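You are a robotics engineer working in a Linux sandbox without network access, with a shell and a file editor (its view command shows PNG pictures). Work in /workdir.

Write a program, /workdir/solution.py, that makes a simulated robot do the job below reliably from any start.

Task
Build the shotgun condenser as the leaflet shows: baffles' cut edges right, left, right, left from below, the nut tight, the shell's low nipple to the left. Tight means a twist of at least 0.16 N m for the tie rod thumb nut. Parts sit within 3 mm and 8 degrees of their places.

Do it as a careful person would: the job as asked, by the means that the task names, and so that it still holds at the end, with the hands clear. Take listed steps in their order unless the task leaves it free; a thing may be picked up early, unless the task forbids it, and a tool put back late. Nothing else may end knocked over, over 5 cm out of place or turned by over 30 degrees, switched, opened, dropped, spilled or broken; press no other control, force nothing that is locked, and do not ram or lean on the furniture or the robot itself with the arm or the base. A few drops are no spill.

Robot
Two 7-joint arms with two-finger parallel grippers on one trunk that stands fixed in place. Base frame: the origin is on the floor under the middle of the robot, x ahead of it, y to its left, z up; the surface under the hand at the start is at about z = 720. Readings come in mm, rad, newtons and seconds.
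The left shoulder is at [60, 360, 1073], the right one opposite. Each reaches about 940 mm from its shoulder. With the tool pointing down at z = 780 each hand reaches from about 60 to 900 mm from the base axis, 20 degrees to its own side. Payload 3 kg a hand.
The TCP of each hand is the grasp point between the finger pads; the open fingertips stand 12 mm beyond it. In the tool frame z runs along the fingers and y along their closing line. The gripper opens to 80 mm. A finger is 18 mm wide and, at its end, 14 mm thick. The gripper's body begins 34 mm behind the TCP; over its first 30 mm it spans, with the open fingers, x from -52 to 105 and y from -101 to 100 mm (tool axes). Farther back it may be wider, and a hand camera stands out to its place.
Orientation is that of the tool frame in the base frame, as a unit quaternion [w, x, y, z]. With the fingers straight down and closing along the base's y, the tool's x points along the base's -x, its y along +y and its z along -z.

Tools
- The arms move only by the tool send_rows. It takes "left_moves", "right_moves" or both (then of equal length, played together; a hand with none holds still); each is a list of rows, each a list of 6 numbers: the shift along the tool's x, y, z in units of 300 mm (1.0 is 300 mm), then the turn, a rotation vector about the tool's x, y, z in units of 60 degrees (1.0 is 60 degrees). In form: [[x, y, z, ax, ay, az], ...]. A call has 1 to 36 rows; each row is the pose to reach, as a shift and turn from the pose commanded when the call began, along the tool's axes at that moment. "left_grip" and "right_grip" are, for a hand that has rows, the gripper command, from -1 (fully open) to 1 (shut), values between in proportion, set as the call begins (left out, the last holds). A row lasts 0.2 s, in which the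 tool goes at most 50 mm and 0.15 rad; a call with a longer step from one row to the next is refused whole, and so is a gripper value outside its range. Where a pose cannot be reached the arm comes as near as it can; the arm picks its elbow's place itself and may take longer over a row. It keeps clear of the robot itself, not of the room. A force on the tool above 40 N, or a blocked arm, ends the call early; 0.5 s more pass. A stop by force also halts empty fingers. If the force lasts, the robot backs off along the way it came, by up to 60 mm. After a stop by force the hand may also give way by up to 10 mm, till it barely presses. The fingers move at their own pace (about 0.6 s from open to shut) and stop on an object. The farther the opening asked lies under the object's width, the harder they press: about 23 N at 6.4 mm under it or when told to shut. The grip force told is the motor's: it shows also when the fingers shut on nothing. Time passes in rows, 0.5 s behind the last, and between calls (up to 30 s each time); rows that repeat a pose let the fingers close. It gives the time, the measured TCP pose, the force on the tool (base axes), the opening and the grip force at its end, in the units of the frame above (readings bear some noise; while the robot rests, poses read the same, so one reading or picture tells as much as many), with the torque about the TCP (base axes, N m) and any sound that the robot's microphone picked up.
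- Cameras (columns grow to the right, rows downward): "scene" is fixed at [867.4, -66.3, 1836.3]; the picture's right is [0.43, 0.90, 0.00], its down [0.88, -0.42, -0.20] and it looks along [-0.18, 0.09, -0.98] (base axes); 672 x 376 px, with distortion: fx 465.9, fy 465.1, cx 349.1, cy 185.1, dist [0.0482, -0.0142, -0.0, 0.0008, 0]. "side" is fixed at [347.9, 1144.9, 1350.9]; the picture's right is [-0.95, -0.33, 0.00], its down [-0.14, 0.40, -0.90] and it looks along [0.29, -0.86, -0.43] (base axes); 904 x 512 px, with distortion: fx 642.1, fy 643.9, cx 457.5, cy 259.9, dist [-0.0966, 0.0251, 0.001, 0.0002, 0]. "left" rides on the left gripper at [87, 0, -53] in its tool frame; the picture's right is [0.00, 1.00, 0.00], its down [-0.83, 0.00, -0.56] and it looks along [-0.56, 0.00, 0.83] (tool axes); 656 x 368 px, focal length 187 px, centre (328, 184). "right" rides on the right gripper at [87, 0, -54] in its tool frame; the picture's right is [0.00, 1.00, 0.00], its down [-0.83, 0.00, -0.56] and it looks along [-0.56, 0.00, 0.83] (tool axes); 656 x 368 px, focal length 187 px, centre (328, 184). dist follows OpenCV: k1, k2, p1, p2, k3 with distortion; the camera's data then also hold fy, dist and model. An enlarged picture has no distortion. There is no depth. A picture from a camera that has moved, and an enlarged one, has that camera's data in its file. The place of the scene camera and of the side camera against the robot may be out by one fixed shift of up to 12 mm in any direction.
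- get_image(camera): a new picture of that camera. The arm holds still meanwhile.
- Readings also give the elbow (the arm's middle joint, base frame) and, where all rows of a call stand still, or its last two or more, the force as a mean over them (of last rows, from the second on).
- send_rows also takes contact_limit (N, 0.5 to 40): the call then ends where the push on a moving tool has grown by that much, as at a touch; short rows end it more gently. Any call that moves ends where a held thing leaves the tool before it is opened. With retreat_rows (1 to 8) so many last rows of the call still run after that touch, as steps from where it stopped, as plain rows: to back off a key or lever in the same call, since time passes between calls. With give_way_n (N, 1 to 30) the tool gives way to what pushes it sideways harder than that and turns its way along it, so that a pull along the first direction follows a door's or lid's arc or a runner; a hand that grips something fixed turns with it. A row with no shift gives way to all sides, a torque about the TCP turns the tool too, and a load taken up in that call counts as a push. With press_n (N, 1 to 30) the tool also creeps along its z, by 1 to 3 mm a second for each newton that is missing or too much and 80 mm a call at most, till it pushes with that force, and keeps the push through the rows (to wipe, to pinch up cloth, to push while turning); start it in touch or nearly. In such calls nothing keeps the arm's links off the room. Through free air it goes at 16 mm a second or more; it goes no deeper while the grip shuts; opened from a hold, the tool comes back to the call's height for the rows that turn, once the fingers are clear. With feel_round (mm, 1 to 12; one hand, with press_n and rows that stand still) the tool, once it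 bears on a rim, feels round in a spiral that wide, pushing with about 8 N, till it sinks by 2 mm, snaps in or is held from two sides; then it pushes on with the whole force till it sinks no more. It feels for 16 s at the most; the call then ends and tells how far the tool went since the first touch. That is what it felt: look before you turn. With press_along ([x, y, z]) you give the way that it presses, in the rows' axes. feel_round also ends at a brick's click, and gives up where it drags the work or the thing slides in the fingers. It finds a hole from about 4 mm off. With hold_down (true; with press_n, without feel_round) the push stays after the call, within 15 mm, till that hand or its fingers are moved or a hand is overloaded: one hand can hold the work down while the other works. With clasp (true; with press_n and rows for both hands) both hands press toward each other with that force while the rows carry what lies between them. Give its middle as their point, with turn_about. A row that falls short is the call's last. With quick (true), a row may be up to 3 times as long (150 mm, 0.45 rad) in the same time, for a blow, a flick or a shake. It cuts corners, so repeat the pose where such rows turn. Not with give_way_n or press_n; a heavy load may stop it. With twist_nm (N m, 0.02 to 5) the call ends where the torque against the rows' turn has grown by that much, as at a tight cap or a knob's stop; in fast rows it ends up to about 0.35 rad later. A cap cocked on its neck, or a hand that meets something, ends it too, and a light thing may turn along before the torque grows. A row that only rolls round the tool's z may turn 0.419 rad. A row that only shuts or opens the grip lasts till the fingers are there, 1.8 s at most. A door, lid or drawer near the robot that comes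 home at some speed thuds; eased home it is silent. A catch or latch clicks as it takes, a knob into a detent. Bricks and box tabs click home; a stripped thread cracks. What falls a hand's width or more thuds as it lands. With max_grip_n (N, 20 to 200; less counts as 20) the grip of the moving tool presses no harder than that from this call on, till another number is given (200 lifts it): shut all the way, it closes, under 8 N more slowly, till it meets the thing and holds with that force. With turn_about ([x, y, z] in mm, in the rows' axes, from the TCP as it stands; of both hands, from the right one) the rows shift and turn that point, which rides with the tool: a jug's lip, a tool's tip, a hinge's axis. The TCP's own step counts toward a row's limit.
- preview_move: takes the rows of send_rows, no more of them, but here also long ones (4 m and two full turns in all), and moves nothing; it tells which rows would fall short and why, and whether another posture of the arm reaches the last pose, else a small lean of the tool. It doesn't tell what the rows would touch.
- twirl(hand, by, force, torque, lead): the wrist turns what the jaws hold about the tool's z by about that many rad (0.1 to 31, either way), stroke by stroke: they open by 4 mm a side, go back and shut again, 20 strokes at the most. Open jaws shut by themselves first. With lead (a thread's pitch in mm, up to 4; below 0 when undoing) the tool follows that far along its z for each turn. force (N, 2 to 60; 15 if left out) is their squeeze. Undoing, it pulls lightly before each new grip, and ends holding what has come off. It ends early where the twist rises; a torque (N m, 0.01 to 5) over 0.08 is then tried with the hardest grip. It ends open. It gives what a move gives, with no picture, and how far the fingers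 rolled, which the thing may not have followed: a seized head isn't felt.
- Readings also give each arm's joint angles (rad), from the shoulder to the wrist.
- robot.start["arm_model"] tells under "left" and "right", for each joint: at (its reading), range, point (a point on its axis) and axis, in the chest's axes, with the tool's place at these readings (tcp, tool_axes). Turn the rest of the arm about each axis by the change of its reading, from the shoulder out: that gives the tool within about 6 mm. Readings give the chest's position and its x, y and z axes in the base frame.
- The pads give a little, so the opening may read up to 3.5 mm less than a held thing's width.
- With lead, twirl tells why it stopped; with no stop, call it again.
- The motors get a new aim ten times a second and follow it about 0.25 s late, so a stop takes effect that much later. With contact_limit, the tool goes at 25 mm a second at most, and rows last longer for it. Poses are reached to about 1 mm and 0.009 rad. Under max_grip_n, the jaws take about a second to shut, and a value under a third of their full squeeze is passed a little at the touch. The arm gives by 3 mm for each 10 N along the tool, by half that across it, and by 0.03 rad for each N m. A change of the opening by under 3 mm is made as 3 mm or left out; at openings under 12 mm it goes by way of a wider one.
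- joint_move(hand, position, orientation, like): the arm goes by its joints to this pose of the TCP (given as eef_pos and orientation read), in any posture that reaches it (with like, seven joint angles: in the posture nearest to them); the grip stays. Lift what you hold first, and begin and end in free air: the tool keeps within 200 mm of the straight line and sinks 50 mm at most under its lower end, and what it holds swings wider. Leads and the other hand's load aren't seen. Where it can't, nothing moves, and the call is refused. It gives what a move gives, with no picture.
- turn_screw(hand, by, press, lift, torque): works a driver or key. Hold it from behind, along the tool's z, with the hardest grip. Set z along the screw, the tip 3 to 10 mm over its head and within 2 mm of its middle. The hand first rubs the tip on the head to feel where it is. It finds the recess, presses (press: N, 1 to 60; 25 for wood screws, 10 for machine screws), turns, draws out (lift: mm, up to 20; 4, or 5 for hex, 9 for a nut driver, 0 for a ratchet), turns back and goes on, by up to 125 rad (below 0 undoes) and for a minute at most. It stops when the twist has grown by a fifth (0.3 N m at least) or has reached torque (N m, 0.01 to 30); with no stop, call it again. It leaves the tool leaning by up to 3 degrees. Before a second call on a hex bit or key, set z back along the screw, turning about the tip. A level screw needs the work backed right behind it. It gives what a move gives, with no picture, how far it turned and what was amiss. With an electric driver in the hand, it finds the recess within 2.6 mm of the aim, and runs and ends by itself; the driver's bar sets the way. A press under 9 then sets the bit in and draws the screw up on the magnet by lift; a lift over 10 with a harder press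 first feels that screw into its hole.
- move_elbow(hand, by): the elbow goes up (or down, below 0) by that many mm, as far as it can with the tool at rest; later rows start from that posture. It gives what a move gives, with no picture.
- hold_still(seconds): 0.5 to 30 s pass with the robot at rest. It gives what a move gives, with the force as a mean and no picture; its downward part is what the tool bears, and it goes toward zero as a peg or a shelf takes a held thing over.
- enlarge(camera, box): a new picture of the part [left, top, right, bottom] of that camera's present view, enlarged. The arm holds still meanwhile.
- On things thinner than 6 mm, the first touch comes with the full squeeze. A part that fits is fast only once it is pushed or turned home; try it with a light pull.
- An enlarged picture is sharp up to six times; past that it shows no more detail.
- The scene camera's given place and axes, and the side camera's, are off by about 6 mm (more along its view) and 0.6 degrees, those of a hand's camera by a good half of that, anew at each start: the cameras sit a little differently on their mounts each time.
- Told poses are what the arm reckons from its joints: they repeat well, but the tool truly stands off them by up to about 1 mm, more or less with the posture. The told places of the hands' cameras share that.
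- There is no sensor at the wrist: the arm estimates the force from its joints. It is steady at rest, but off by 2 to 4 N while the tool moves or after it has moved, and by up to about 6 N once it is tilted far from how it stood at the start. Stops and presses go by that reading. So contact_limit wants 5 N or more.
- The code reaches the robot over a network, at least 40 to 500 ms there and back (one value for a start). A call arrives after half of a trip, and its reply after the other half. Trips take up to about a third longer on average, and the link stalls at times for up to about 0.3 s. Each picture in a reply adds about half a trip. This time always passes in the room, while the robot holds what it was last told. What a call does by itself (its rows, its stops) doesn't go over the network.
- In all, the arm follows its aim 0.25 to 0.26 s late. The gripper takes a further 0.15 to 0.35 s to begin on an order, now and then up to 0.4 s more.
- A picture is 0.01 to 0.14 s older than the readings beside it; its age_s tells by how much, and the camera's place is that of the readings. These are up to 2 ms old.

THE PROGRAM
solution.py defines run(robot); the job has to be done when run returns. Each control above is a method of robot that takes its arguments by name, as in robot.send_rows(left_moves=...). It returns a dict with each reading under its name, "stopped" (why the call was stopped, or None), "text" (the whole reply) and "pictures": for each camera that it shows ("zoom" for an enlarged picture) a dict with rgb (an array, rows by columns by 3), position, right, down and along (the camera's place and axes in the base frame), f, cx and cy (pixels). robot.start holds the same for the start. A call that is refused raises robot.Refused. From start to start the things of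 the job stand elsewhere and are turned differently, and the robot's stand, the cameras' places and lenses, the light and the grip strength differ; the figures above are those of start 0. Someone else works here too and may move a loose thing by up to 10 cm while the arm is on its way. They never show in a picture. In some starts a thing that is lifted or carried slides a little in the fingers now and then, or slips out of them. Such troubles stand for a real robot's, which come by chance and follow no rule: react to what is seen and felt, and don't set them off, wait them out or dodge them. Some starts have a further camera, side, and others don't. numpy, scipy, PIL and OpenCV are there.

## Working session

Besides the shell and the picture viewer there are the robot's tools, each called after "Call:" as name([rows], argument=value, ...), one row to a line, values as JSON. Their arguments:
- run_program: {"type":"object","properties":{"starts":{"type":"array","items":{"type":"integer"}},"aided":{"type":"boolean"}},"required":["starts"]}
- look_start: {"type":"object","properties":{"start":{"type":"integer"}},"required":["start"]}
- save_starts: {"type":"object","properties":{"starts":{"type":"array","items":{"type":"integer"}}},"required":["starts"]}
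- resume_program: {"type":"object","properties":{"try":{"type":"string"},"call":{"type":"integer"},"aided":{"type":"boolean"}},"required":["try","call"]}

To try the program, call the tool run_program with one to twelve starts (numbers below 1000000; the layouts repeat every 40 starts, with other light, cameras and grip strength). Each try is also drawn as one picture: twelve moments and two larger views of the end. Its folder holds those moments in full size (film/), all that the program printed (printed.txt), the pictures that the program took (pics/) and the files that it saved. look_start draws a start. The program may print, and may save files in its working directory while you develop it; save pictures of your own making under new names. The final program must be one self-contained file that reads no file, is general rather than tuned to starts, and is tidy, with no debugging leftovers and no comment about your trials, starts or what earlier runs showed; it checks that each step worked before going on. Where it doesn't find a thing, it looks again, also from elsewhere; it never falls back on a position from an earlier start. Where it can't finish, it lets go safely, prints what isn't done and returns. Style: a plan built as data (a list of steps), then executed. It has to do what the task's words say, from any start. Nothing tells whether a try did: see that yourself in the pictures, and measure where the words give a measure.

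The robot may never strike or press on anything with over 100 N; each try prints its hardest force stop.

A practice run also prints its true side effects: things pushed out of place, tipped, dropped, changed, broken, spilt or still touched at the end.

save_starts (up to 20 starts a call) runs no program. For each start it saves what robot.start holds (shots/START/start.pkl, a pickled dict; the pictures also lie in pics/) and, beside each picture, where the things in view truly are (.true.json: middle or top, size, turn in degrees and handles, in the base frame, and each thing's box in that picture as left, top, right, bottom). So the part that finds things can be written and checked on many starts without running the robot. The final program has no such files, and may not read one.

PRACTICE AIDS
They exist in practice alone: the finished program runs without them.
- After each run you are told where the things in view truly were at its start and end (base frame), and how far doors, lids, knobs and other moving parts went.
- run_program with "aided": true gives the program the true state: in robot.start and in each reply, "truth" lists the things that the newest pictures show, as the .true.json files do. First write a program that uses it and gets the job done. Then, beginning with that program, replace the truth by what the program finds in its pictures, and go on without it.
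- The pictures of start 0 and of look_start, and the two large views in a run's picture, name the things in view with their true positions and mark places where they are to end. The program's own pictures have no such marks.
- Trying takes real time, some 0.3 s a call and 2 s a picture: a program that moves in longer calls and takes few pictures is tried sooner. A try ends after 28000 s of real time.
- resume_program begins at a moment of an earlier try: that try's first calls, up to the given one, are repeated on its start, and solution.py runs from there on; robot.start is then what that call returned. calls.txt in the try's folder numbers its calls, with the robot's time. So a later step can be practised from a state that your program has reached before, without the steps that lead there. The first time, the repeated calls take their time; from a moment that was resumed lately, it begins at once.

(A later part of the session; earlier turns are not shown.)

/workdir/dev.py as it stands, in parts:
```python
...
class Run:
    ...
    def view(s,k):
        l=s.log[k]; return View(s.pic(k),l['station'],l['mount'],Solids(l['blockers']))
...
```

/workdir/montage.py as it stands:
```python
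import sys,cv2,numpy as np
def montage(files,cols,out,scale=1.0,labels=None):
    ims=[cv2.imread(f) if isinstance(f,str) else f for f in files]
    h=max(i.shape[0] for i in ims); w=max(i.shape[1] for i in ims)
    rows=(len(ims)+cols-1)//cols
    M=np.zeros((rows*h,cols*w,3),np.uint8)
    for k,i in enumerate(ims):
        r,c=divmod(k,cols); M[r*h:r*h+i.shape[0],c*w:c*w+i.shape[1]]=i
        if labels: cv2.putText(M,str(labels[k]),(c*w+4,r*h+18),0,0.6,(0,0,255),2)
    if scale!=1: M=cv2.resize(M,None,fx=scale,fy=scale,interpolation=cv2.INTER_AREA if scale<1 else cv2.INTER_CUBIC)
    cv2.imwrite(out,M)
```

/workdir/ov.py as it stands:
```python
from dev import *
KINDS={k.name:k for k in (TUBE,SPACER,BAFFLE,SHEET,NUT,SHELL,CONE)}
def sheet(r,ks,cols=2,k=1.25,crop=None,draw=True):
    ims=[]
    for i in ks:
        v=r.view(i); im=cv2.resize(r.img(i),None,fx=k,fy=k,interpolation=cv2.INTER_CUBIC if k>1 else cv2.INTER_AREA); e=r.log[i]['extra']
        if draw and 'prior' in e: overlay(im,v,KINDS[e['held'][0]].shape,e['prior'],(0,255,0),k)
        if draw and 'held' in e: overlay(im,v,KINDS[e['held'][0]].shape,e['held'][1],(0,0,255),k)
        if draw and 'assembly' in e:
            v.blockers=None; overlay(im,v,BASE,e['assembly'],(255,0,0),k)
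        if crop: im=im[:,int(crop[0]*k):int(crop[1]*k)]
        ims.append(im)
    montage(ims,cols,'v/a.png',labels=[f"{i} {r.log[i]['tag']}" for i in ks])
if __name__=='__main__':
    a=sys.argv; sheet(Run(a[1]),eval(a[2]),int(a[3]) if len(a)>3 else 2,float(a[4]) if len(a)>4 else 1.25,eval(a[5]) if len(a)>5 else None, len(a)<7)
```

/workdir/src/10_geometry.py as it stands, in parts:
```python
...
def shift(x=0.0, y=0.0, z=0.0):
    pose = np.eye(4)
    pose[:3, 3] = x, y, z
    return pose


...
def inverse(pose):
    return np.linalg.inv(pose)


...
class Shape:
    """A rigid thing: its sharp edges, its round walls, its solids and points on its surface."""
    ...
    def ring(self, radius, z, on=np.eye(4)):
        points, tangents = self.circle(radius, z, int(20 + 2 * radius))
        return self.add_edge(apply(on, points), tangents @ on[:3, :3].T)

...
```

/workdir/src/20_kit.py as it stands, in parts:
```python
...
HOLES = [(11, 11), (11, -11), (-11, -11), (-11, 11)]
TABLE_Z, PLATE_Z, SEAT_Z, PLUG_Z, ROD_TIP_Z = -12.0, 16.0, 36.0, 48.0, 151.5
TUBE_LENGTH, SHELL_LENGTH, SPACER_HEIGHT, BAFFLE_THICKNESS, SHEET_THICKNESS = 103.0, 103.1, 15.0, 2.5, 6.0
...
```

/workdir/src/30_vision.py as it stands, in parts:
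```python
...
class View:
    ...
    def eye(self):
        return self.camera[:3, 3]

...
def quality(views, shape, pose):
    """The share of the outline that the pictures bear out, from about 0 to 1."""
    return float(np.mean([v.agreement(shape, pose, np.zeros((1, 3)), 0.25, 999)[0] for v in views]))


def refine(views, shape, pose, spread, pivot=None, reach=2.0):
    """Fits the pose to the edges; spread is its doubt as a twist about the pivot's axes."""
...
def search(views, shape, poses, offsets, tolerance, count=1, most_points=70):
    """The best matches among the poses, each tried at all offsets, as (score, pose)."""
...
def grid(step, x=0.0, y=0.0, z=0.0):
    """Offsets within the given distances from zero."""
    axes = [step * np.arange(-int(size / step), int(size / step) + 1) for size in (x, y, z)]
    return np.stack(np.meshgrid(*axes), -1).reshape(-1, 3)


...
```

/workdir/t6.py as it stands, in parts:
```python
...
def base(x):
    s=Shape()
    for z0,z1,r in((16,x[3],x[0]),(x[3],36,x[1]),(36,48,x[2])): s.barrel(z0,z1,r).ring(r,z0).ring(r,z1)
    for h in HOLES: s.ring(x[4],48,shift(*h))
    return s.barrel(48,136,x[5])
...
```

```bash
cd /workdir; f(){ grep -v -e TILES -e ' base ' -e wall runs/012_start$1/notes.txt | awk -v a=$2 -v b=$3 '$1>=a && $1<=b' | cut -c1-200; }; echo == 6; f 6 221 250; echo == 7; f 7 205 267; echo == 23; f 23 400 430
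```

```text
== 6
 221.4 c177 p71 seat 0.89[-0.0 0.0 -0.2 -0.2 -0.3 -0.0] 0.89[0.0 -0.0 -0.4 -0.2 -0.2 -0.0]
 221.4 c177 p71 STEP baffle 1, cut edge right
 221.4 c177 p71 choose 5.37 left [1.4 214.7 12.2 0.0 0.0 -180.0] pick [-89.98 -0.00 0.00] hold [0.0 0.0 5.0 127.3 -127.3 -0.0] drop [-90.00 -0.00 0.00] 125.0 True 61.7
 227.1 c179 p72 confirm baffle 0.79 [1.4 214.7 12.2 0.0 0.0 -180.0] -> [0.4 215.9 12.8 0.0 -0.0 -180.0]
 233.2 c181 p72 gap 48.8 39.5
 237.5 c185 p73 fits 0.37[-1.6 -0.6 2.5 0.1 3.7 -0.5] 0.37[-1.4 -0.6 2.4 0.2 4.1 -0.2] 0.37[5.6 -0.2 -10.3 -1.4 23.6 2.6]
 237.5 c187 p74 fits 0.10[-0.1 -0.4 -0.2 -0.0 0.1 0.5] 0.30[-0.9 -0.6 1.6 0.2 3.0 -4.7] 0.26[-3.0 0.6 -11.3 0.0 29.9 -0.2]
 237.5 c187 p74 MISHAP the part is not to be seen in the fingers
 242.5 c193 p75 fits 0.35[-1.0 -0.7 2.2 -0.3 3.8 -1.1] 0.36[-1.2 -0.6 2.3 -0.1 4.1 -0.8] 0.54[-5.7 2.0 -4.9 0.4 23.8 1.2]
 242.5 c193 p75 replan [-88.75 23.76 0.12] [0.0 0.0 130.0 0.0 0.0 180.0] True
 245.2 c197 p76 fits -0.09[-0.0 0.4 0.1 0.1 0.5 -0.6] -0.08[-4.5 -0.3 2.3 0.0 0.4 -1.2] -0.01[-12.3 0.7 0.8 0.2 -1.0 -1.7]
 245.2 c199 p77 fits -0.15[0.1 -0.2 0.2 0.2 0.2 -1.4] 0.14[-1.1 0.1 0.9 0.1 1.5 -2.5] 0.29[-8.3 -1.1 -6.4 0.3 -0.6 -1.8]
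 245.2 c199 p77 MISHAP the part is not to be seen in the fingers
 249.4 c205 p78 fits -0.13[0.1 -0.4 0.2 0.3 -0.1 -2.2] -0.08[-0.9 -0.9 0.7 0.2 0.1 -2.8] -0.00[-13.1 0.9 0.2 0.2 -0.4 -1.2]
 249.4 c207 p79 fits -0.12[0.2 -0.0 0.5 0.6 0.2 -3.6] -0.02[-0.1 -0.9 0.5 0.4 0.5 -4.6] 0.20[-5.7 -0.6 -8.6 0.0 0.9 0.4]
 249.4 c207 p79 MISHAP the part is not to be seen in the fingers
== 7
 206.2 c148 p61 confirm spacer 0.9 [-79.5 214.0 0.0 -0.0 -0.0 -0.0] -> [-79.9 213.7 -0.1 -0.0 -0.0 -0.0]
 210.5 c150 p61 gap 14.1 22.0
 214.2 c154 p62 fits 0.95[-0.1 -0.0 -0.6 0.0 -0.5 0.0] 0.96[-0.1 -0.0 -0.6 0.0 -0.5 0.0] 0.95[-0.1 -0.0 -0.6 0.0 -0.5 0.0]
 214.2 c154 p62 miss [-0.53 0.76 7.55] [0.22 -0.27 -0.14]
 218.1 c155 p62 STOP send_rows stopped in row 10 (left hand): the force on the tool changed by as muc
 218.1 c155 p62 lowered 9.1 [-0.4, 0.4, -0.6]
 218.1 c158 p63 fits 0.91[0.1 0.0 -0.1 -0.2 0.7 -0.0] 0.90[0.2 0.0 -0.1 -0.2 0.8 -0.0] 0.90[0.2 0.0 -0.1 -0.2 0.8 -0.0]
 218.1 c158 p63 before release [-0.18 -0.61 9.43] [-0.09 0.55 -0.20]
 218.1 c158 p63 MISHAP the part has not gone on
 222.6 c164 p64 fits 0.96[-0.1 0.0 0.1 -0.0 0.0 0.0] 0.96[-0.1 0.0 0.1 -0.0 0.0 0.0] 0.96[-0.1 0.0 0.1 -0.0 0.0 0.0]
 222.6 c164 p64 miss [-0.05 -0.70 7.09] [-0.19 0.03 0.30]
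 226.5 c165 p64 lowered 0.0 [-0.9, 0.0, -0.9]
 226.5 c168 p65 fits 0.88[0.0 0.0 0.0 -0.0 0.0 0.0] 0.88[0.0 0.0 0.0 -0.1 0.0 0.0] 0.55[-6.2 0.0 5.1 -0.2 6.4 0.0]
 226.5 c168 p65 before release [-0.15 0.63 -0.05] [0.39 0.04 -0.24]
 230.8 c173 p66 seat 0.85[-0.1 -0.3 0.4 0.1 -0.5 -0.0] 0.85[-0.0 -0.3 0.2 0.1 -0.4 -0.0]
 230.8 c173 p66 STEP baffle 1, cut edge right
 230.8 c173 p66 choose 4.47 left [0.3 215.1 12.1 0.0 0.0 -179.9] pick [-89.90 -0.00 0.00] hold [0.0 0.0 5.0 127.3 -127.3 -0.0] drop [-90.00 -0.00 0.00] 125.0 True 61.7
 236.7 c175 p67 confirm baffle 0.78 [0.3 215.1 12.1 0.0 0.0 -179.9] -> [0.0 214.5 11.8 0.0 -0.0 -180.0]
 243.1 c177 p67 gap 48.8 22.2
 246.5 c181 p68 fits 0.73[0.2 -0.0 1.0 -0.0 -0.3 0.4] 0.73[0.2 -0.0 1.0 -0.0 -0.3 0.4] 0.76[-6.0 0.7 -6.2 -0.1 24.0 -0.0]
 246.5 c181 p68 replan [-89.60 -0.30 -0.01] [0.0 0.0 125.0 0.0 0.0 180.0] True
 248.9 c185 p69 fits 0.70[-0.0 -0.0 0.0 -0.0 0.0 -0.0] 0.70[-0.0 -0.0 0.0 -0.0 0.0 -0.0] 0.77[-4.5 -0.8 -7.9 -0.1 24.4 -0.2]
 248.9 c185 p69 replan [-89.77 24.06 -0.08] [0.0 0.0 130.0 0.0 0.0 180.0] True
 251.9 c189 p70 fits -0.08[0.0 -0.3 0.1 -0.1 0.2 0.3] -0.16[-8.7 1.6 3.7 -0.6 -1.2 -3.2] 0.37[6.8 0.9 12.0 -0.1 46.3 -0.0]
 251.9 c191 p71 fits -0.08[-0.0 -0.2 0.1 0.0 0.4 -0.2] -0.08[-0.5 0.1 0.3 -0.0 -0.2 0.6] 0.81[-10.4 -0.6 -8.5 0.1 -6.5 0.1]
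 251.9 c191 p71 MISHAP the part cannot be set down as it is held
 257.1 c197 p72 fits -0.10[0.3 0.6 0.2 0.2 0.1 -0.9] -0.11[-8.1 -1.3 2.9 0.2 -0.0 -0.7] 0.41[-7.0 0.6 9.6 1.0 -0.6 3.1]
 257.1 c197 p72 replan [-86.39 17.01 0.04] [0.0 0.0 130.0 0.0 0.0 180.0] True
 259.4 c201 p73 fits 0.30[0.1 -1.4 -0.2 -0.1 0.4 0.9] 0.30[3.9 -2.2 -1.6 -0.8 0.4 0.2] 0.70[-15.6 1.1 8.3 -0.3 5.0 0.6]
 259.4 c201 p73 replan [-85.91 22.00 -0.48] [0.0 0.0 125.0 0.0 0.0 180.0] True
 261.7 c205 p74 fits -0.17[0.2 -0.4 0.1 0.0 -0.0 -0.4] -0.16[-0.9 -0.3 0.5 0.2 0.1 -0.0] 0.32[6.9 -0.2 5.1 -0.2 -2.3 -1.3]
 261.7 c207 p75 fits -0.13[0.0 -0.1 0.1 -0.1 -0.1 0.4] -0.11[-0.9 -1.1 0.5 -0.0 -0.1 0.4] 0.20[-8.2 -0.8 -11.6 0.3 -0.7 -2.4]
 261.7 c207 p75 MISHAP the part is not to be seen in the fingers
 266.6 c213 p76 fits -0.23[0.1 -0.1 0.5 0.2 0.6 -2.3] -0.13[-5.6 -0.2 2.9 0.5 0.6 -2.0] 0.32[4.7 -0.3 6.7 -0.4 -2.2 -0.8]
 266.6 c215 p77 fits -0.18[-0.0 -0.1 0.1 -0.1 -0.1 0.5] -0.11[-3.0 0.1 1.6 0.1 0.0 -1.4] 0.17[-5.1 -0.5 -12.6 -0.0 -1.6 0.7]
 266.6 c215 p77 MISHAP the part is not to be seen in the fingers
== 23
 405.8 c294 p95 gap 48.8 40.6
 408.9 c298 p96 fits 0.77[-0.3 -0.3 -0.3 -0.3 -0.2 0.1] 0.77[-0.3 -0.3 -0.3 -0.4 -0.2 0.1] 0.20[-9.4 0.1 -7.7 -0.9 16.6 0.6]
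 408.9 c298 p96 miss [-1.02 -0.62 16.27] [-0.22 -0.28 0.15]
 411.3 c302 p97 fits 0.72[-0.0 0.0 0.0 -0.0 -0.0 -0.0] 0.72[-0.0 0.0 0.0 0.0 -0.0 -0.0] 0.72[-0.0 0.0 0.0 -0.0 -0.0 -0.0]
 411.3 c302 p97 miss [0.73 0.35 -0.64] [0.24 0.06 0.20]
 416.4 c303 p97 STOP send_rows stopped in row 15 (left hand): the force on the tool changed by as muc
 416.4 c303 p97 lowered 14.22 [-1.1, -1.2, 1.7]
 416.4 c306 p98 fits 0.70[-0.0 -0.0 -0.0 0.0 0.5 0.0] 0.70[0.0 -0.0 -0.0 0.0 0.5 0.0] 0.70[0.0 -0.0 -0.0 0.0 0.5 0.0]
 416.4 c306 p98 before release [0.51 -0.31 14.21] [0.26 -0.08 -0.38]
 416.4 c306 p98 MISHAP the part has not gone on
 421.3 c312 p99 fits 0.77[0.0 -0.0 0.0 -0.0 0.0 -0.0] 0.78[0.0 -0.0 0.0 -0.0 0.0 -0.0] 0.26[-7.8 1.2 -7.6 -0.5 16.3 2.5]
 421.3 c312 p99 miss [-0.15 0.58 17.57] [0.01 0.40 0.16]
 423.7 c316 p100 fits 0.75[0.0 -0.0 0.0 0.0 0.0 0.0] 0.75[-0.0 -0.0 0.0 0.0 0.0 0.0] 0.75[0.0 -0.0 0.0 0.0 0.0 0.0]
 423.7 c316 p100 miss [0.16 -0.47 0.22] [0.27 -0.06 0.24]
 428.8 c317 p100 STOP send_rows stopped in row 15 (left hand): the force on the tool changed by as muc
 428.8 c317 p100 lowered 14.16 [-1.6, -0.2, 2.7]
 428.8 c320 p101 fits 0.71[-0.0 0.0 -0.1 0.1 0.5 -0.0] 0.71[-0.0 0.0 -0.1 0.1 0.5 -0.0] 0.71[-0.0 0.0 -0.1 0.1 0.5 -0.0]
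 428.8 c320 p101 before release [0.50 -0.28 14.24] [0.29 -0.11 -0.38]
 428.8 c320 p101 MISHAP the part has not gone on
```

```bash
cd /workdir; python3 ov.py 6 "[73,74,75,76,77]" 3 0.8
```

```text
(no output)
```

View /workdir/v/a.png

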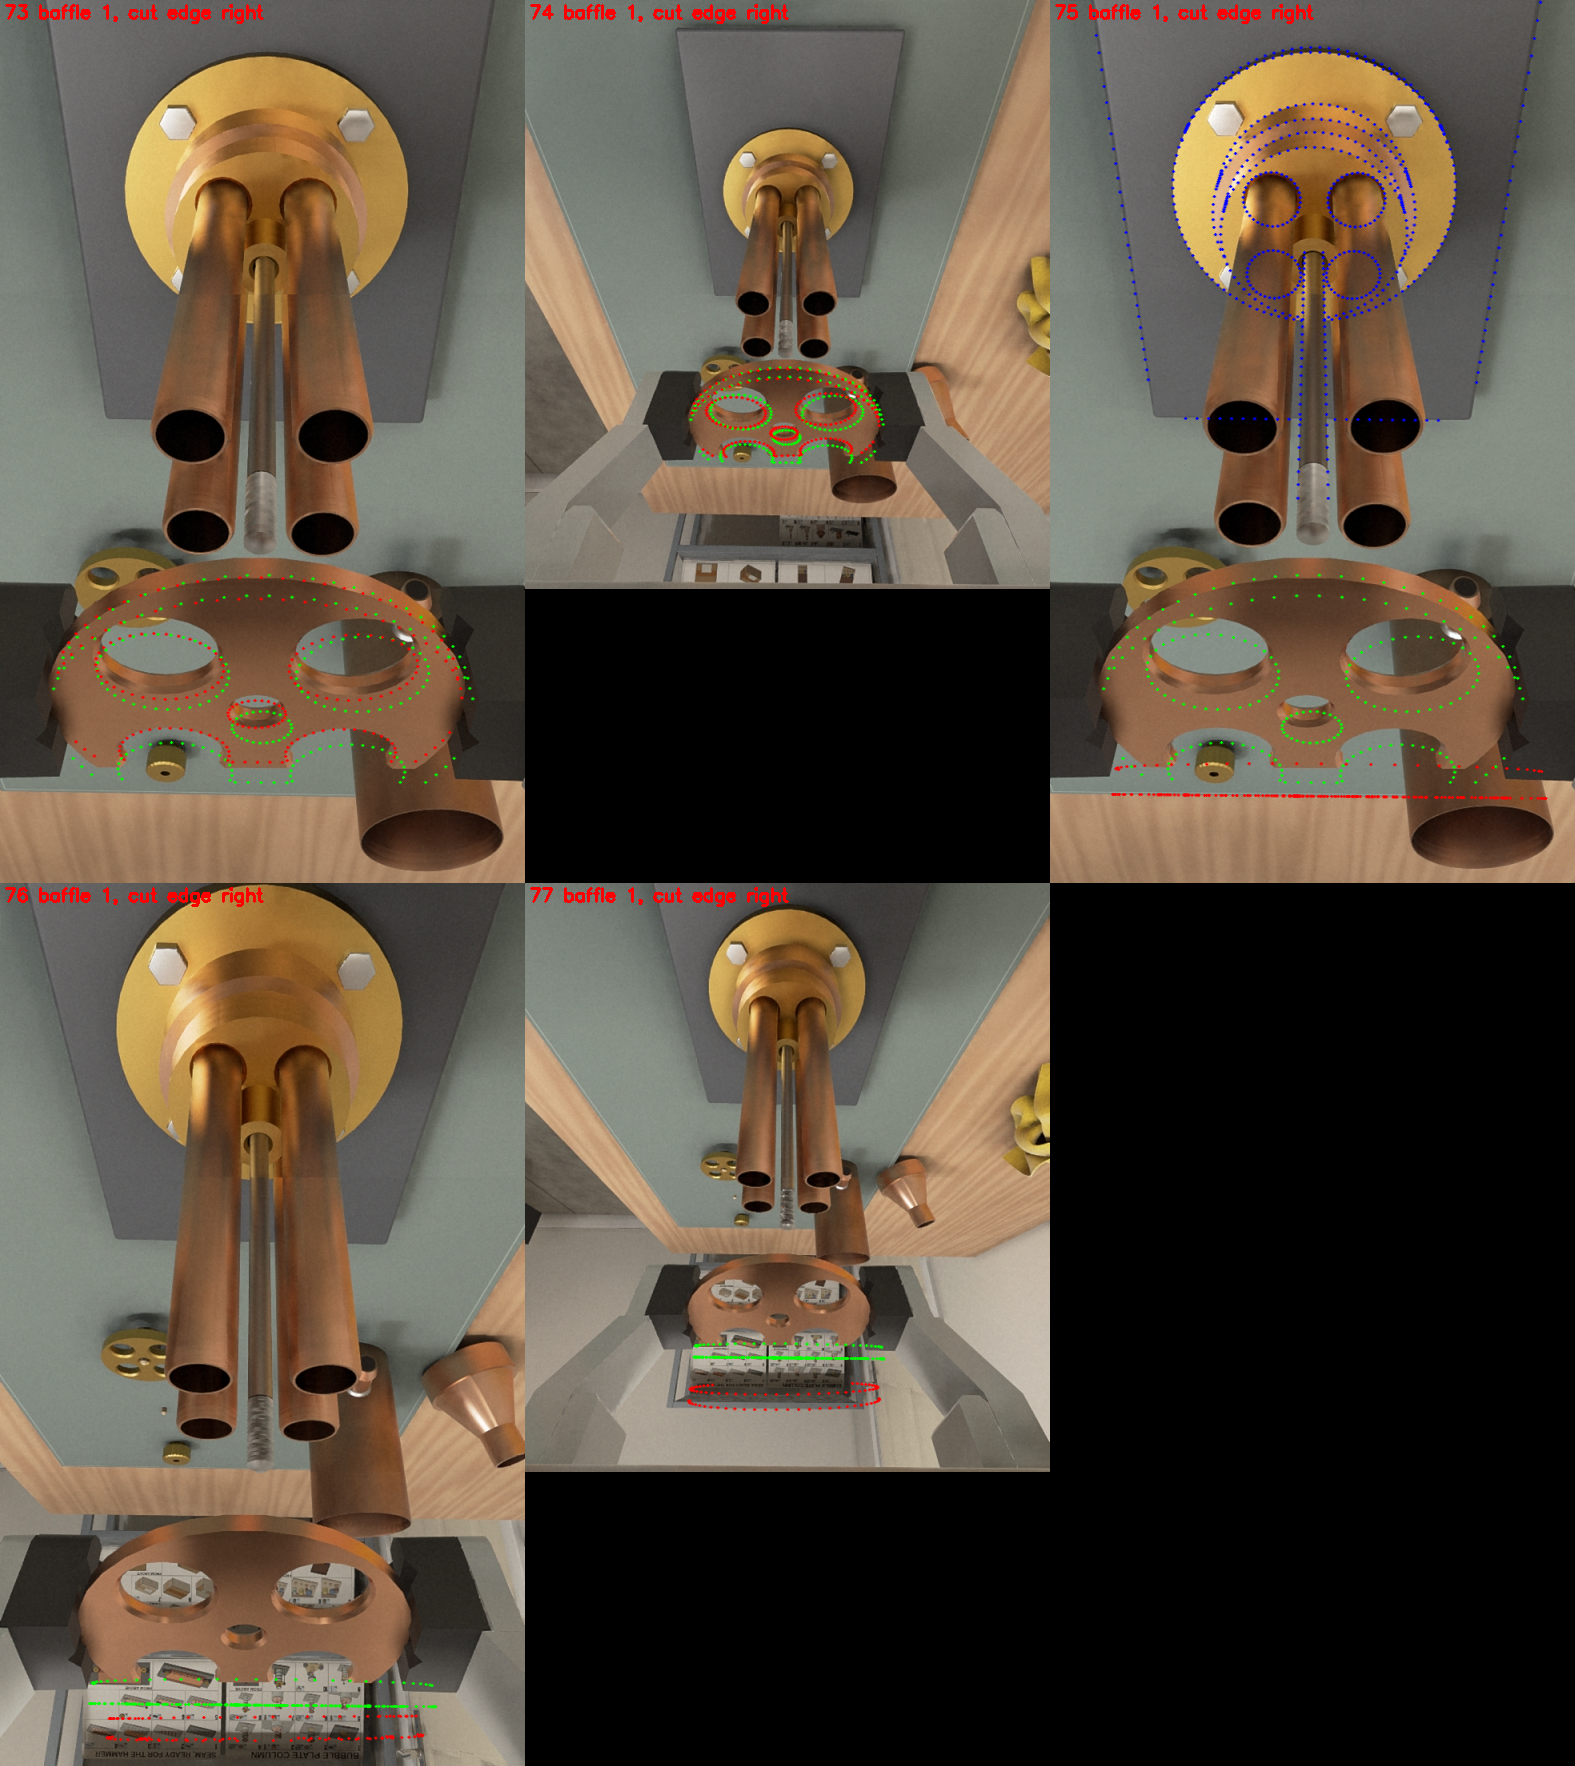

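```bash
cd /workdir; cat > t7.py <<'E'
from dev import *
def tops(r,k):
    v=r.view(k); base=r.log[k]['extra'].get('assembly',np.eye(4)); out=[]
    v.blockers=None
    sh=Shape().ring(5.85,0).ring(5.35,0)
    for h in HOLES:
        p=base@shift(*h,SEAT_Z+TUBE_LENGTH)
        p=search([v],sh,[p],grid(0.3,4,4),0.3,most_points=999)[0][1]
        p=refine([v],sh,p,(2,2,0.05,0,0,0),reach=0.6)
        out.append(np.r_[(inverse(base)@p)[:2,3]-h,quality([v],sh,p)].round(2))
    return out
if __name__=='__main__':
  for s in sys.argv[1:]:
    r=Run(s); last=None
    for k,l in enumerate(r.log):
        e=l['extra']
        if 'held' in e and 'assembly' in e and e['held'][0] in('baffle','tube sheet') and 155<e['held'][1][2,3]<162:
            print(s,k,l['tag'][:9],*tops(r,k))
E
python3 t7.py 23 10 21 1 4; python3 ov.py 23 "[97,98,101]" 3 0.9 None x
```

```text
23 68 baffle 1, [ 0.13 -0.54  0.93] [-0.61 -0.09  0.23] [-0.27 -0.34  0.57] [-0.12 -0.47  0.89]
23 78 baffle 2, [0.13 0.29 0.28] [0.1  0.53 0.74] [-0.14  0.23  0.95] [ 0.44 -0.27  0.89]
23 79 baffle 2, [ 0.05 -0.05  0.26] [-0.07  0.26  0.71] [-0.62  0.51  0.93] [ 0.39 -0.49  0.87]
23 88 baffle 3, [-0.01 -0.22  0.95] [-0.1   0.08  0.28] [-0.06 -0.21  0.57] [-0.06 -0.22  0.85]
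23 97 baffle 4, [-4.16  2.26  0.93] [1.42 2.03 0.94] [ 2.13 -2.04  0.83] [-3.4  -3.34  0.8 ]
23 100 baffle 4, [-3.87  1.21  0.93] [1.49 1.22 0.95] [ 1.91 -2.75  0.82] [-3.03 -3.14  0.73]
23 103 baffle 4, [-2.25  1.39  0.91] [0.71 1.35 0.92] [ 0.86 -1.79  0.83] [-2.2  -2.13  0.84]
23 106 baffle 4, [-1.69  0.2   0.94] [0.88 0.11 0.92] [ 0.82 -2.38  0.83] [-1.53 -2.22  0.83]
23 109 baffle 4, [-0.22  0.16  0.88] [0.45 0.07 0.93] [ 0.6  -1.68  0.85] [-0.73 -1.54  0.89]
10 68 baffle 1, [0.49 0.03 0.86] [0.22 0.28 0.32] [-0.09  0.81  0.31] [0.11 0.32 0.87]
10 79 baffle 2, [-0.11  0.05  0.94] [0.02 0.3  0.46] [0.04 0.32 0.76] [0.13 0.29 0.92]
10 89 baffle 3, [0.45 0.3  0.89] [0.01 0.38 0.33] [0.08 0.02 0.38] [0.26 0.16 0.88]
10 99 baffle 4, [0.12 0.47 0.94] [-0.03 -0.16  0.48] [-0.03  0.25  0.7 ] [0.01 0.43 0.94]
10 102 baffle 4, [0.6  0.51 0.89] [0.04 0.25 0.48] [0.04 0.05 0.7 ] [0.05 0.23 0.92]
10 105 baffle 4, [0.8  0.29 0.88] [0.12 0.16 0.46] [0.08 0.08 0.73] [0.22 0.26 0.92]
10 108 baffle 4, [0.07 0.34 0.93] [ 0.1  -0.2   0.51] [0.01 0.13 0.71] [0.06 0.23 0.93]
10 118 tube shee [-3.47 -2.95  0.14] [-0.56  0.43  0.2 ] [-0.06 -0.32  0.82] [ 0.07 -0.2   0.53]
21 70 baffle 1, [ 0.03 -0.35  0.94] [ 0.14 -0.11  0.41] [0.04 0.54 0.33] [0.15 0.08 0.83]
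21 82 baffle 2, [ 0.27 -0.76  0.94] [ 0.2  -1.17  0.57] [ 0.39 -0.5   0.86] [ 0.22 -0.43  0.93]
21 85 baffle 2, [-0.06 -0.16  0.93] [ 0.16 -0.43  0.56] [0.31 0.22 0.88] [0.07 0.1  0.87]
21 89 baffle 2, [ 0.06 -0.46  0.93] [ 0.2  -0.26  0.54] [ 0.33 -0.12  0.87] [ 0.15 -0.17  0.9 ]
21 93 baffle 2, [ 0.04 -0.35  0.92] [ 0.14 -0.11  0.58] [ 0.76 -0.14  0.76] [ 0.12 -0.    0.86]
21 97 baffle 2, [ 0.07 -0.42  0.93] [ 0.06 -0.81  0.59] [ 0.33 -0.08  0.8 ] [ 0.14 -0.13  0.88]
1 86 baffle 1, [ 0.07 -0.19  0.89] [-0.04  0.24  0.42] [-2.46 -4.    0.38] [0.19 0.14 0.91]
1 96 baffle 2, [-0.01 -0.07  0.93] [-0.04  0.12  0.69] [ 0.48 -0.19  0.89] [0.1  0.1  0.93]
1 100 baffle 2, [ 0.07 -0.06  0.93] [-0.1   0.2   0.66] [0.01 0.26 0.91] [0.09 0.18 0.92]
1 120 baffle 3, [-0.06  0.03  0.89] [-0.15  0.4   0.33] [0.13 0.24 0.19] [0.18 0.09 0.91]
1 135 baffle 4, [-0.01 -0.02  0.9 ] [-0.1   0.23  0.91] [0.14 0.16 0.72] [0.21 0.16 0.9 ]
1 139 baffle 4, [-0.03  0.07  0.91] [-0.15  0.42  0.9 ] [0.15 0.31 0.68] [0.21 0.22 0.91]
1 151 tube shee [-1.59 -1.94  0.15] [-2.    0.68  0.14] [-0.05 -0.11  0.83] [ 0.02 -0.07  0.57]
1 152 tube shee [-2.   -2.61  0.12] [0.08 0.2  0.23] [0.14 0.14 0.87] [0.2  0.25 0.52]
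4 75 baffle 1, [ 0.03 -0.19  0.92] [0.18 0.25 0.29] [-0.03  0.71  0.28] [-0.23 -0.06  0.89]
4 85 baffle 2, [ 0.34 -1.06  0.92] [ 0.49 -0.74  0.6 ] [ 0.33 -0.9   0.92] [ 0.28 -1.01  0.92]
4 95 baffle 3, [-1.52  1.01  0.95] [2.21 1.3  0.45] [ 2.93 -1.49  0.28] [-0.74 -0.17  0.83]
4 98 baffle 3, [-0.48 -0.29  0.94] [1.77 0.01 0.31] [ 2.18 -2.38  0.31] [-0.32 -0.69  0.94]
4 110 baffle 4, [-0.28 -0.12  0.94] [ 0.3  -1.35  0.52] [-0.09 -0.78  0.81] [-0.14 -0.7   0.91]
4 114 baffle 4, [-0.74  0.18  0.92] [-0.16 -0.24  0.52] [-0.07 -0.77  0.78] [-0.71 -0.51  0.9 ]
4 118 baffle 4, [-0.21  0.14  0.96] [ 0.1  -0.31  0.52] [ 0.3  -0.94  0.79] [-0.22 -0.51  0.91]
4 122 baffle 4, [ 0.44 -0.23  0.87] [ 0.19 -0.68  0.54] [ 0.25 -1.36  0.84] [-0.13 -0.78  0.93]
```

View /workdir/v/a.png

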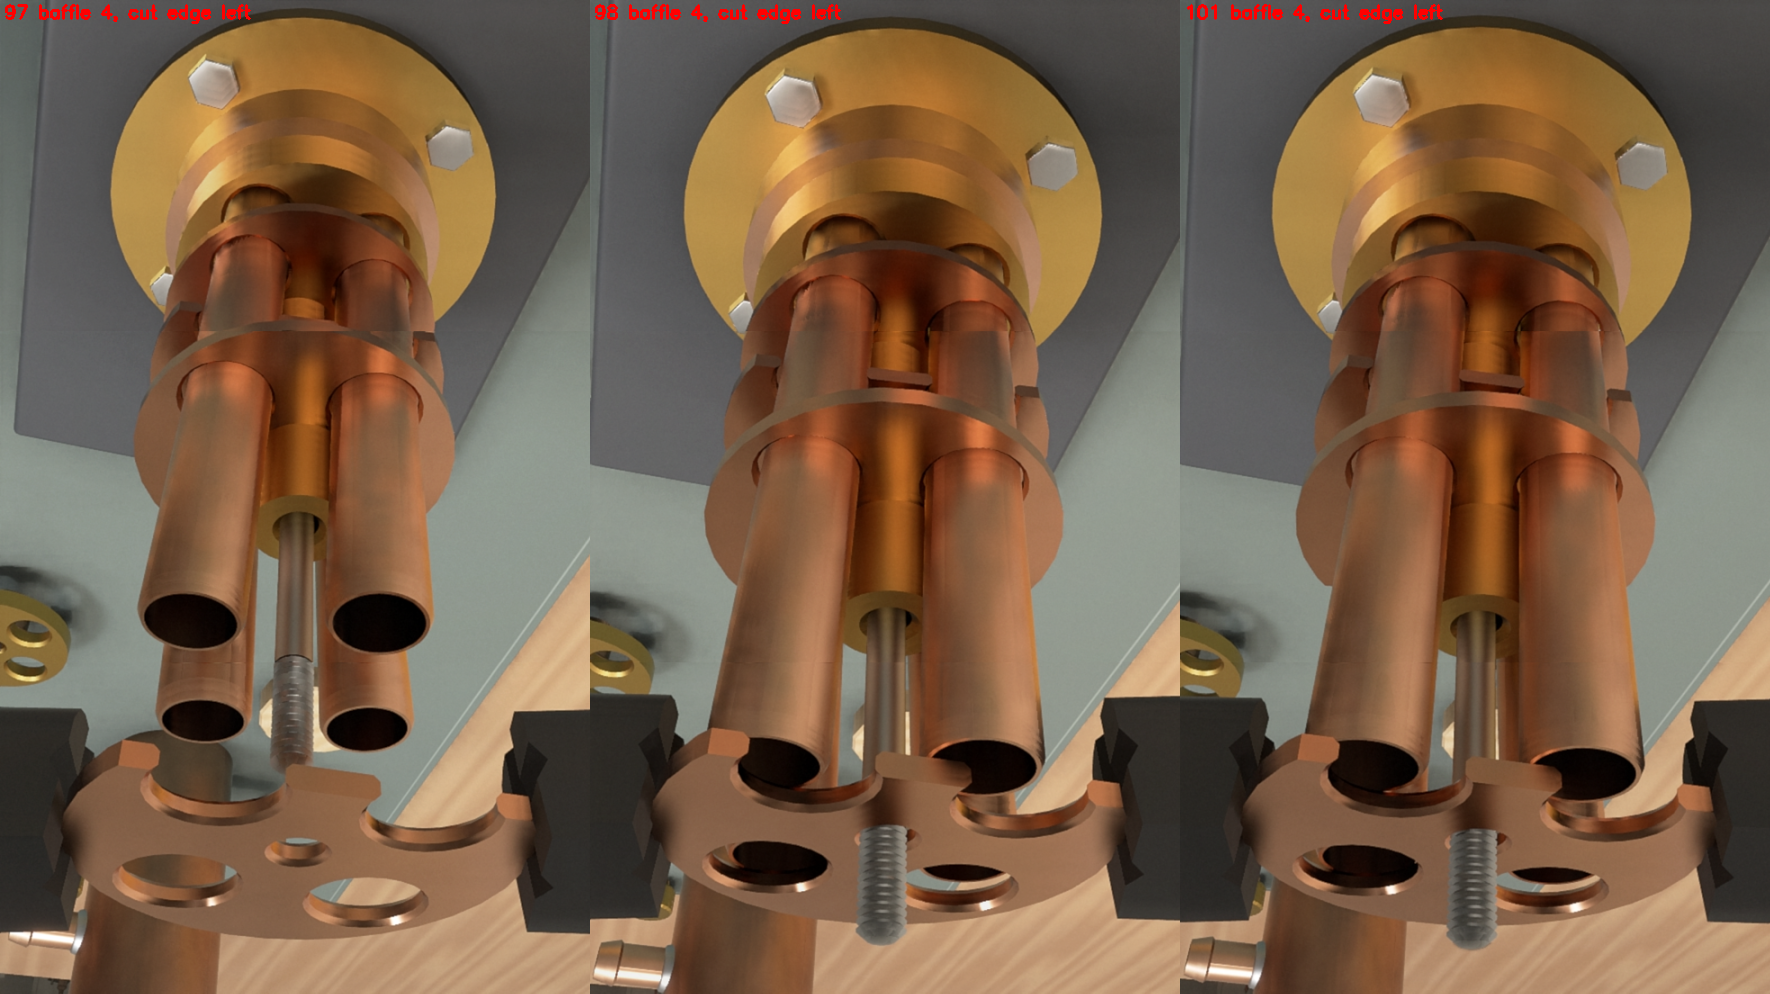

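```bash
cd /workdir; f(){ grep -v -e TILES -e ' base ' -e wall runs/012_start$1/notes.txt | awk -v a=$2 -v b=$3 '$1>=a && $1<=b' | cut -c1-200; }; echo == 23; f 23 355 396; echo == 10; f 10 415 440;  echo == 21; f 21 310 322; ls runs/012_start10 runs/012_start10/film; head -c 1500 runs/012_start10/printed.txt
```

```text
== 23
 358.3 c260 p87 fits 0.74[0.1 -0.3 -0.1 -0.2 -0.3 -0.2] 0.74[0.1 -0.3 -0.1 -0.2 -0.3 -0.2] 0.74[0.1 -0.3 -0.1 -0.2 -0.3 -0.2]
 358.3 c260 p87 miss [-3.78 -0.21 16.47] [-0.51 -0.22 -0.03]
 360.7 c264 p88 fits 0.69[-0.0 -0.0 0.0 0.0 -0.0 -0.0] 0.70[-0.0 0.0 0.0 0.0 -0.0 -0.0] 0.69[-0.0 0.0 0.0 0.0 -0.0 -0.0]
 360.7 c264 p88 miss [0.63 0.48 0.91] [-0.03 0.04 -0.19]
 366.2 c265 p88 lowered 0.0 [-1.2, -0.5, 0.8]
 366.2 c268 p89 fits 0.67[0.0 0.0 -0.0 -0.0 -0.0 -0.0] 0.69[0.0 0.0 -0.0 -0.1 -0.0 -0.1] 0.67[0.0 0.0 -0.0 -0.0 -0.0 -0.0]
 366.2 c268 p89 before release [-0.29 0.11 -0.06] [-0.13 0.02 0.37]
 370.3 c273 p90 seat 0.71[0.1 0.1 -0.1 -0.0 0.0 0.3] 0.71[0.1 0.1 -0.1 -0.0 0.0 0.3]
 370.3 c273 p90 STEP spacer 4
 370.3 c273 p90 choose 17.07 left [-101.4 76.8 0.0 -0.0 -0.0 0.0] pick [-30.00 8.00 -0.00] hold [-0.8 0.5 16.9 44.6 166.4 -3.1] drop [-0.00 8.00 0.00] 140.5 True 26.4
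 377.9 c275 p91 confirm spacer 0.87 [-101.4 76.8 0.0 -0.0 -0.0 0.0] -> [-101.8 75.9 -0.2 -0.0 -0.0 0.0]
 382.1 c277 p91 gap 14.4 41.1
 385.8 c281 p92 fits 0.91[0.3 -0.3 0.1 -0.1 -0.5 0.3] 0.90[0.3 -0.3 0.1 -0.1 -0.6 0.7] 0.90[0.2 -0.2 0.2 -0.1 -0.6 0.9]
 385.8 c281 p92 miss [0.09 -0.56 7.06] [0.12 -0.14 -0.50]
 389.7 c282 p92 lowered -0.0 [-1.6, 1.0, 1.3]
 389.7 c285 p93 fits 0.85[0.1 0.0 -0.0 -0.0 -0.0 0.0] 0.85[0.1 0.0 -0.0 -0.0 -0.1 0.0] 0.85[0.0 0.0 -0.0 -0.0 -0.1 0.0]
 389.7 c285 p93 before release [0.07 0.55 -0.51] [0.06 -0.20 -0.02]
 393.6 c290 p94 seat 0.48[0.1 0.3 -0.0 -0.5 -0.0 0.0] 0.48[0.1 0.3 -0.0 -0.5 -0.0 0.0]
 393.6 c290 p94 STEP baffle 4, cut edge left
 393.6 c290 p94 choose 23.66 left [0.1 135.6 12.0 -0.0 0.0 0.0] pick [-74.99 8.00 -0.00] hold [-0.1 0.5 5.0 105.6 137.6 -7.4] drop [-75.00 8.00 -0.00] 125.0 True 61.7
== 10
 415.2 c305 p98 fits 0.74[-0.0 0.0 0.0 0.0 -0.0 -0.0] 0.74[-0.0 0.0 0.0 0.0 -0.0 -0.0] 0.74[-0.1 0.0 0.0 0.0 -0.0 -0.0]
 415.2 c305 p98 miss [0.80 0.01 18.05] [-0.16 -0.11 -0.12]
 417.8 c309 p99 fits 0.74[0.0 0.0 0.0 -0.0 0.0 -0.0] 0.74[0.0 0.0 0.0 -0.0 0.0 -0.0] 0.37[-0.8 0.3 2.4 0.8 -6.3 -1.4]
 417.8 c309 p99 miss [-0.95 0.83 0.38] [0.17 0.29 0.21]
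 423.5 c310 p99 lowered 0.0 [1.1, -1.2, 0.6]
 423.5 c313 p100 fits 0.30[0.0 0.0 0.0 -0.1 0.0 -0.1] 0.30[0.1 0.0 0.0 -0.1 0.0 -0.2] 0.43[4.3 0.2 -12.2 0.1 27.9 -0.0]
 423.5 c313 p100 before release [-0.84 4.20 12.70] [27.15 6.94 0.10]
 423.5 c313 p100 MISHAP the part has not gone on
 429.4 c319 p101 fits 0.38[0.2 -1.2 -0.2 -0.2 -0.1 -0.5] 0.37[4.5 0.3 -2.5 0.2 -0.1 0.4] 0.72[-4.2 -0.2 12.2 -0.0 -27.8 -0.0]
 429.4 c319 p101 miss [2.20 -9.29 20.90] [-26.75 -7.10 0.24]
 432.7 c323 p102 fits 0.71[-0.1 0.0 0.0 -0.0 -0.0 0.0] 0.71[-0.1 0.0 0.0 -0.0 -0.0 0.0] 0.71[-0.1 0.0 0.0 -0.0 -0.0 0.0]
 432.7 c323 p102 miss [0.24 -0.85 -0.28] [-0.35 0.12 -0.20]
 438.3 c324 p102 lowered -0.0 [-0.1, -2.0, -1.2]
 438.3 c327 p103 fits 0.33[0.0 0.0 -0.0 -0.1 -0.0 -0.2] 0.33[0.0 0.0 -0.0 -0.1 -0.0 -0.2] 0.41[1.4 -0.3 -10.8 0.0 27.9 -0.2]
 438.3 c327 p103 before release [-0.57 1.74 11.15] [26.94 7.11 -0.16]
 438.3 c327 p103 MISHAP the part has not gone on
== 21
 311.1 c224 p81 fits 0.71[0.0 -0.0 0.0 -0.0 0.0 0.0] 0.71[0.0 -0.0 0.0 -0.0 0.0 0.0] 0.71[0.0 -0.0 0.0 -0.0 0.0 0.0]
 311.1 c224 p81 miss [0.59 -0.26 18.02] [-0.08 0.00 0.03]
 313.6 c228 p82 fits 0.70[0.0 -0.0 0.0 0.0 -0.0 -0.0] 0.70[0.0 -0.0 -0.0 0.0 -0.0 -0.0] 0.69[0.0 -0.0 0.0 0.0 -0.0 -0.0]
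 313.6 c228 p82 miss [-0.75 0.34 0.25] [0.23 -0.39 -0.06]
 319.2 c229 p82 lowered 0.0 [-0.6, -0.1, 0.3]
 319.2 c232 p83 fits 0.31[-0.0 0.0 -0.0 -0.0 0.0 0.0] 0.31[-0.0 0.0 -0.0 -0.0 0.0 0.0] 0.44[-0.6 -0.5 -9.5 0.2 25.9 -0.8]
 319.2 c232 p83 before release [-0.13 -0.47 9.32] [24.88 7.03 0.70]
 319.2 c232 p83 MISHAP the part has not gone on
runs/012_start10:
calls.txt
film
film.png
log.pkl
notes.txt
pics
printed.txt
solution.py
states.pkl

runs/012_start10/film:
00_0s.png
01_30s.png
02_66s.png
03_98s.png
04_131s.png
05_173s.png
06_247s.png
07_308s.png
08_386s.png
09_480s.png
10_760s.png
11_890s.png
baffle 4, cut edge left: the part has not gone on
baffle 4, cut edge left: the part has not gone on
baffle 4, cut edge left: the part has not gone on
cone: the part has not gone on
Done.
```

```bash
cd /workdir; python3 ov.py 23 "[92,93,94]" 3 0.8 None x
```

```text
(no output)
```

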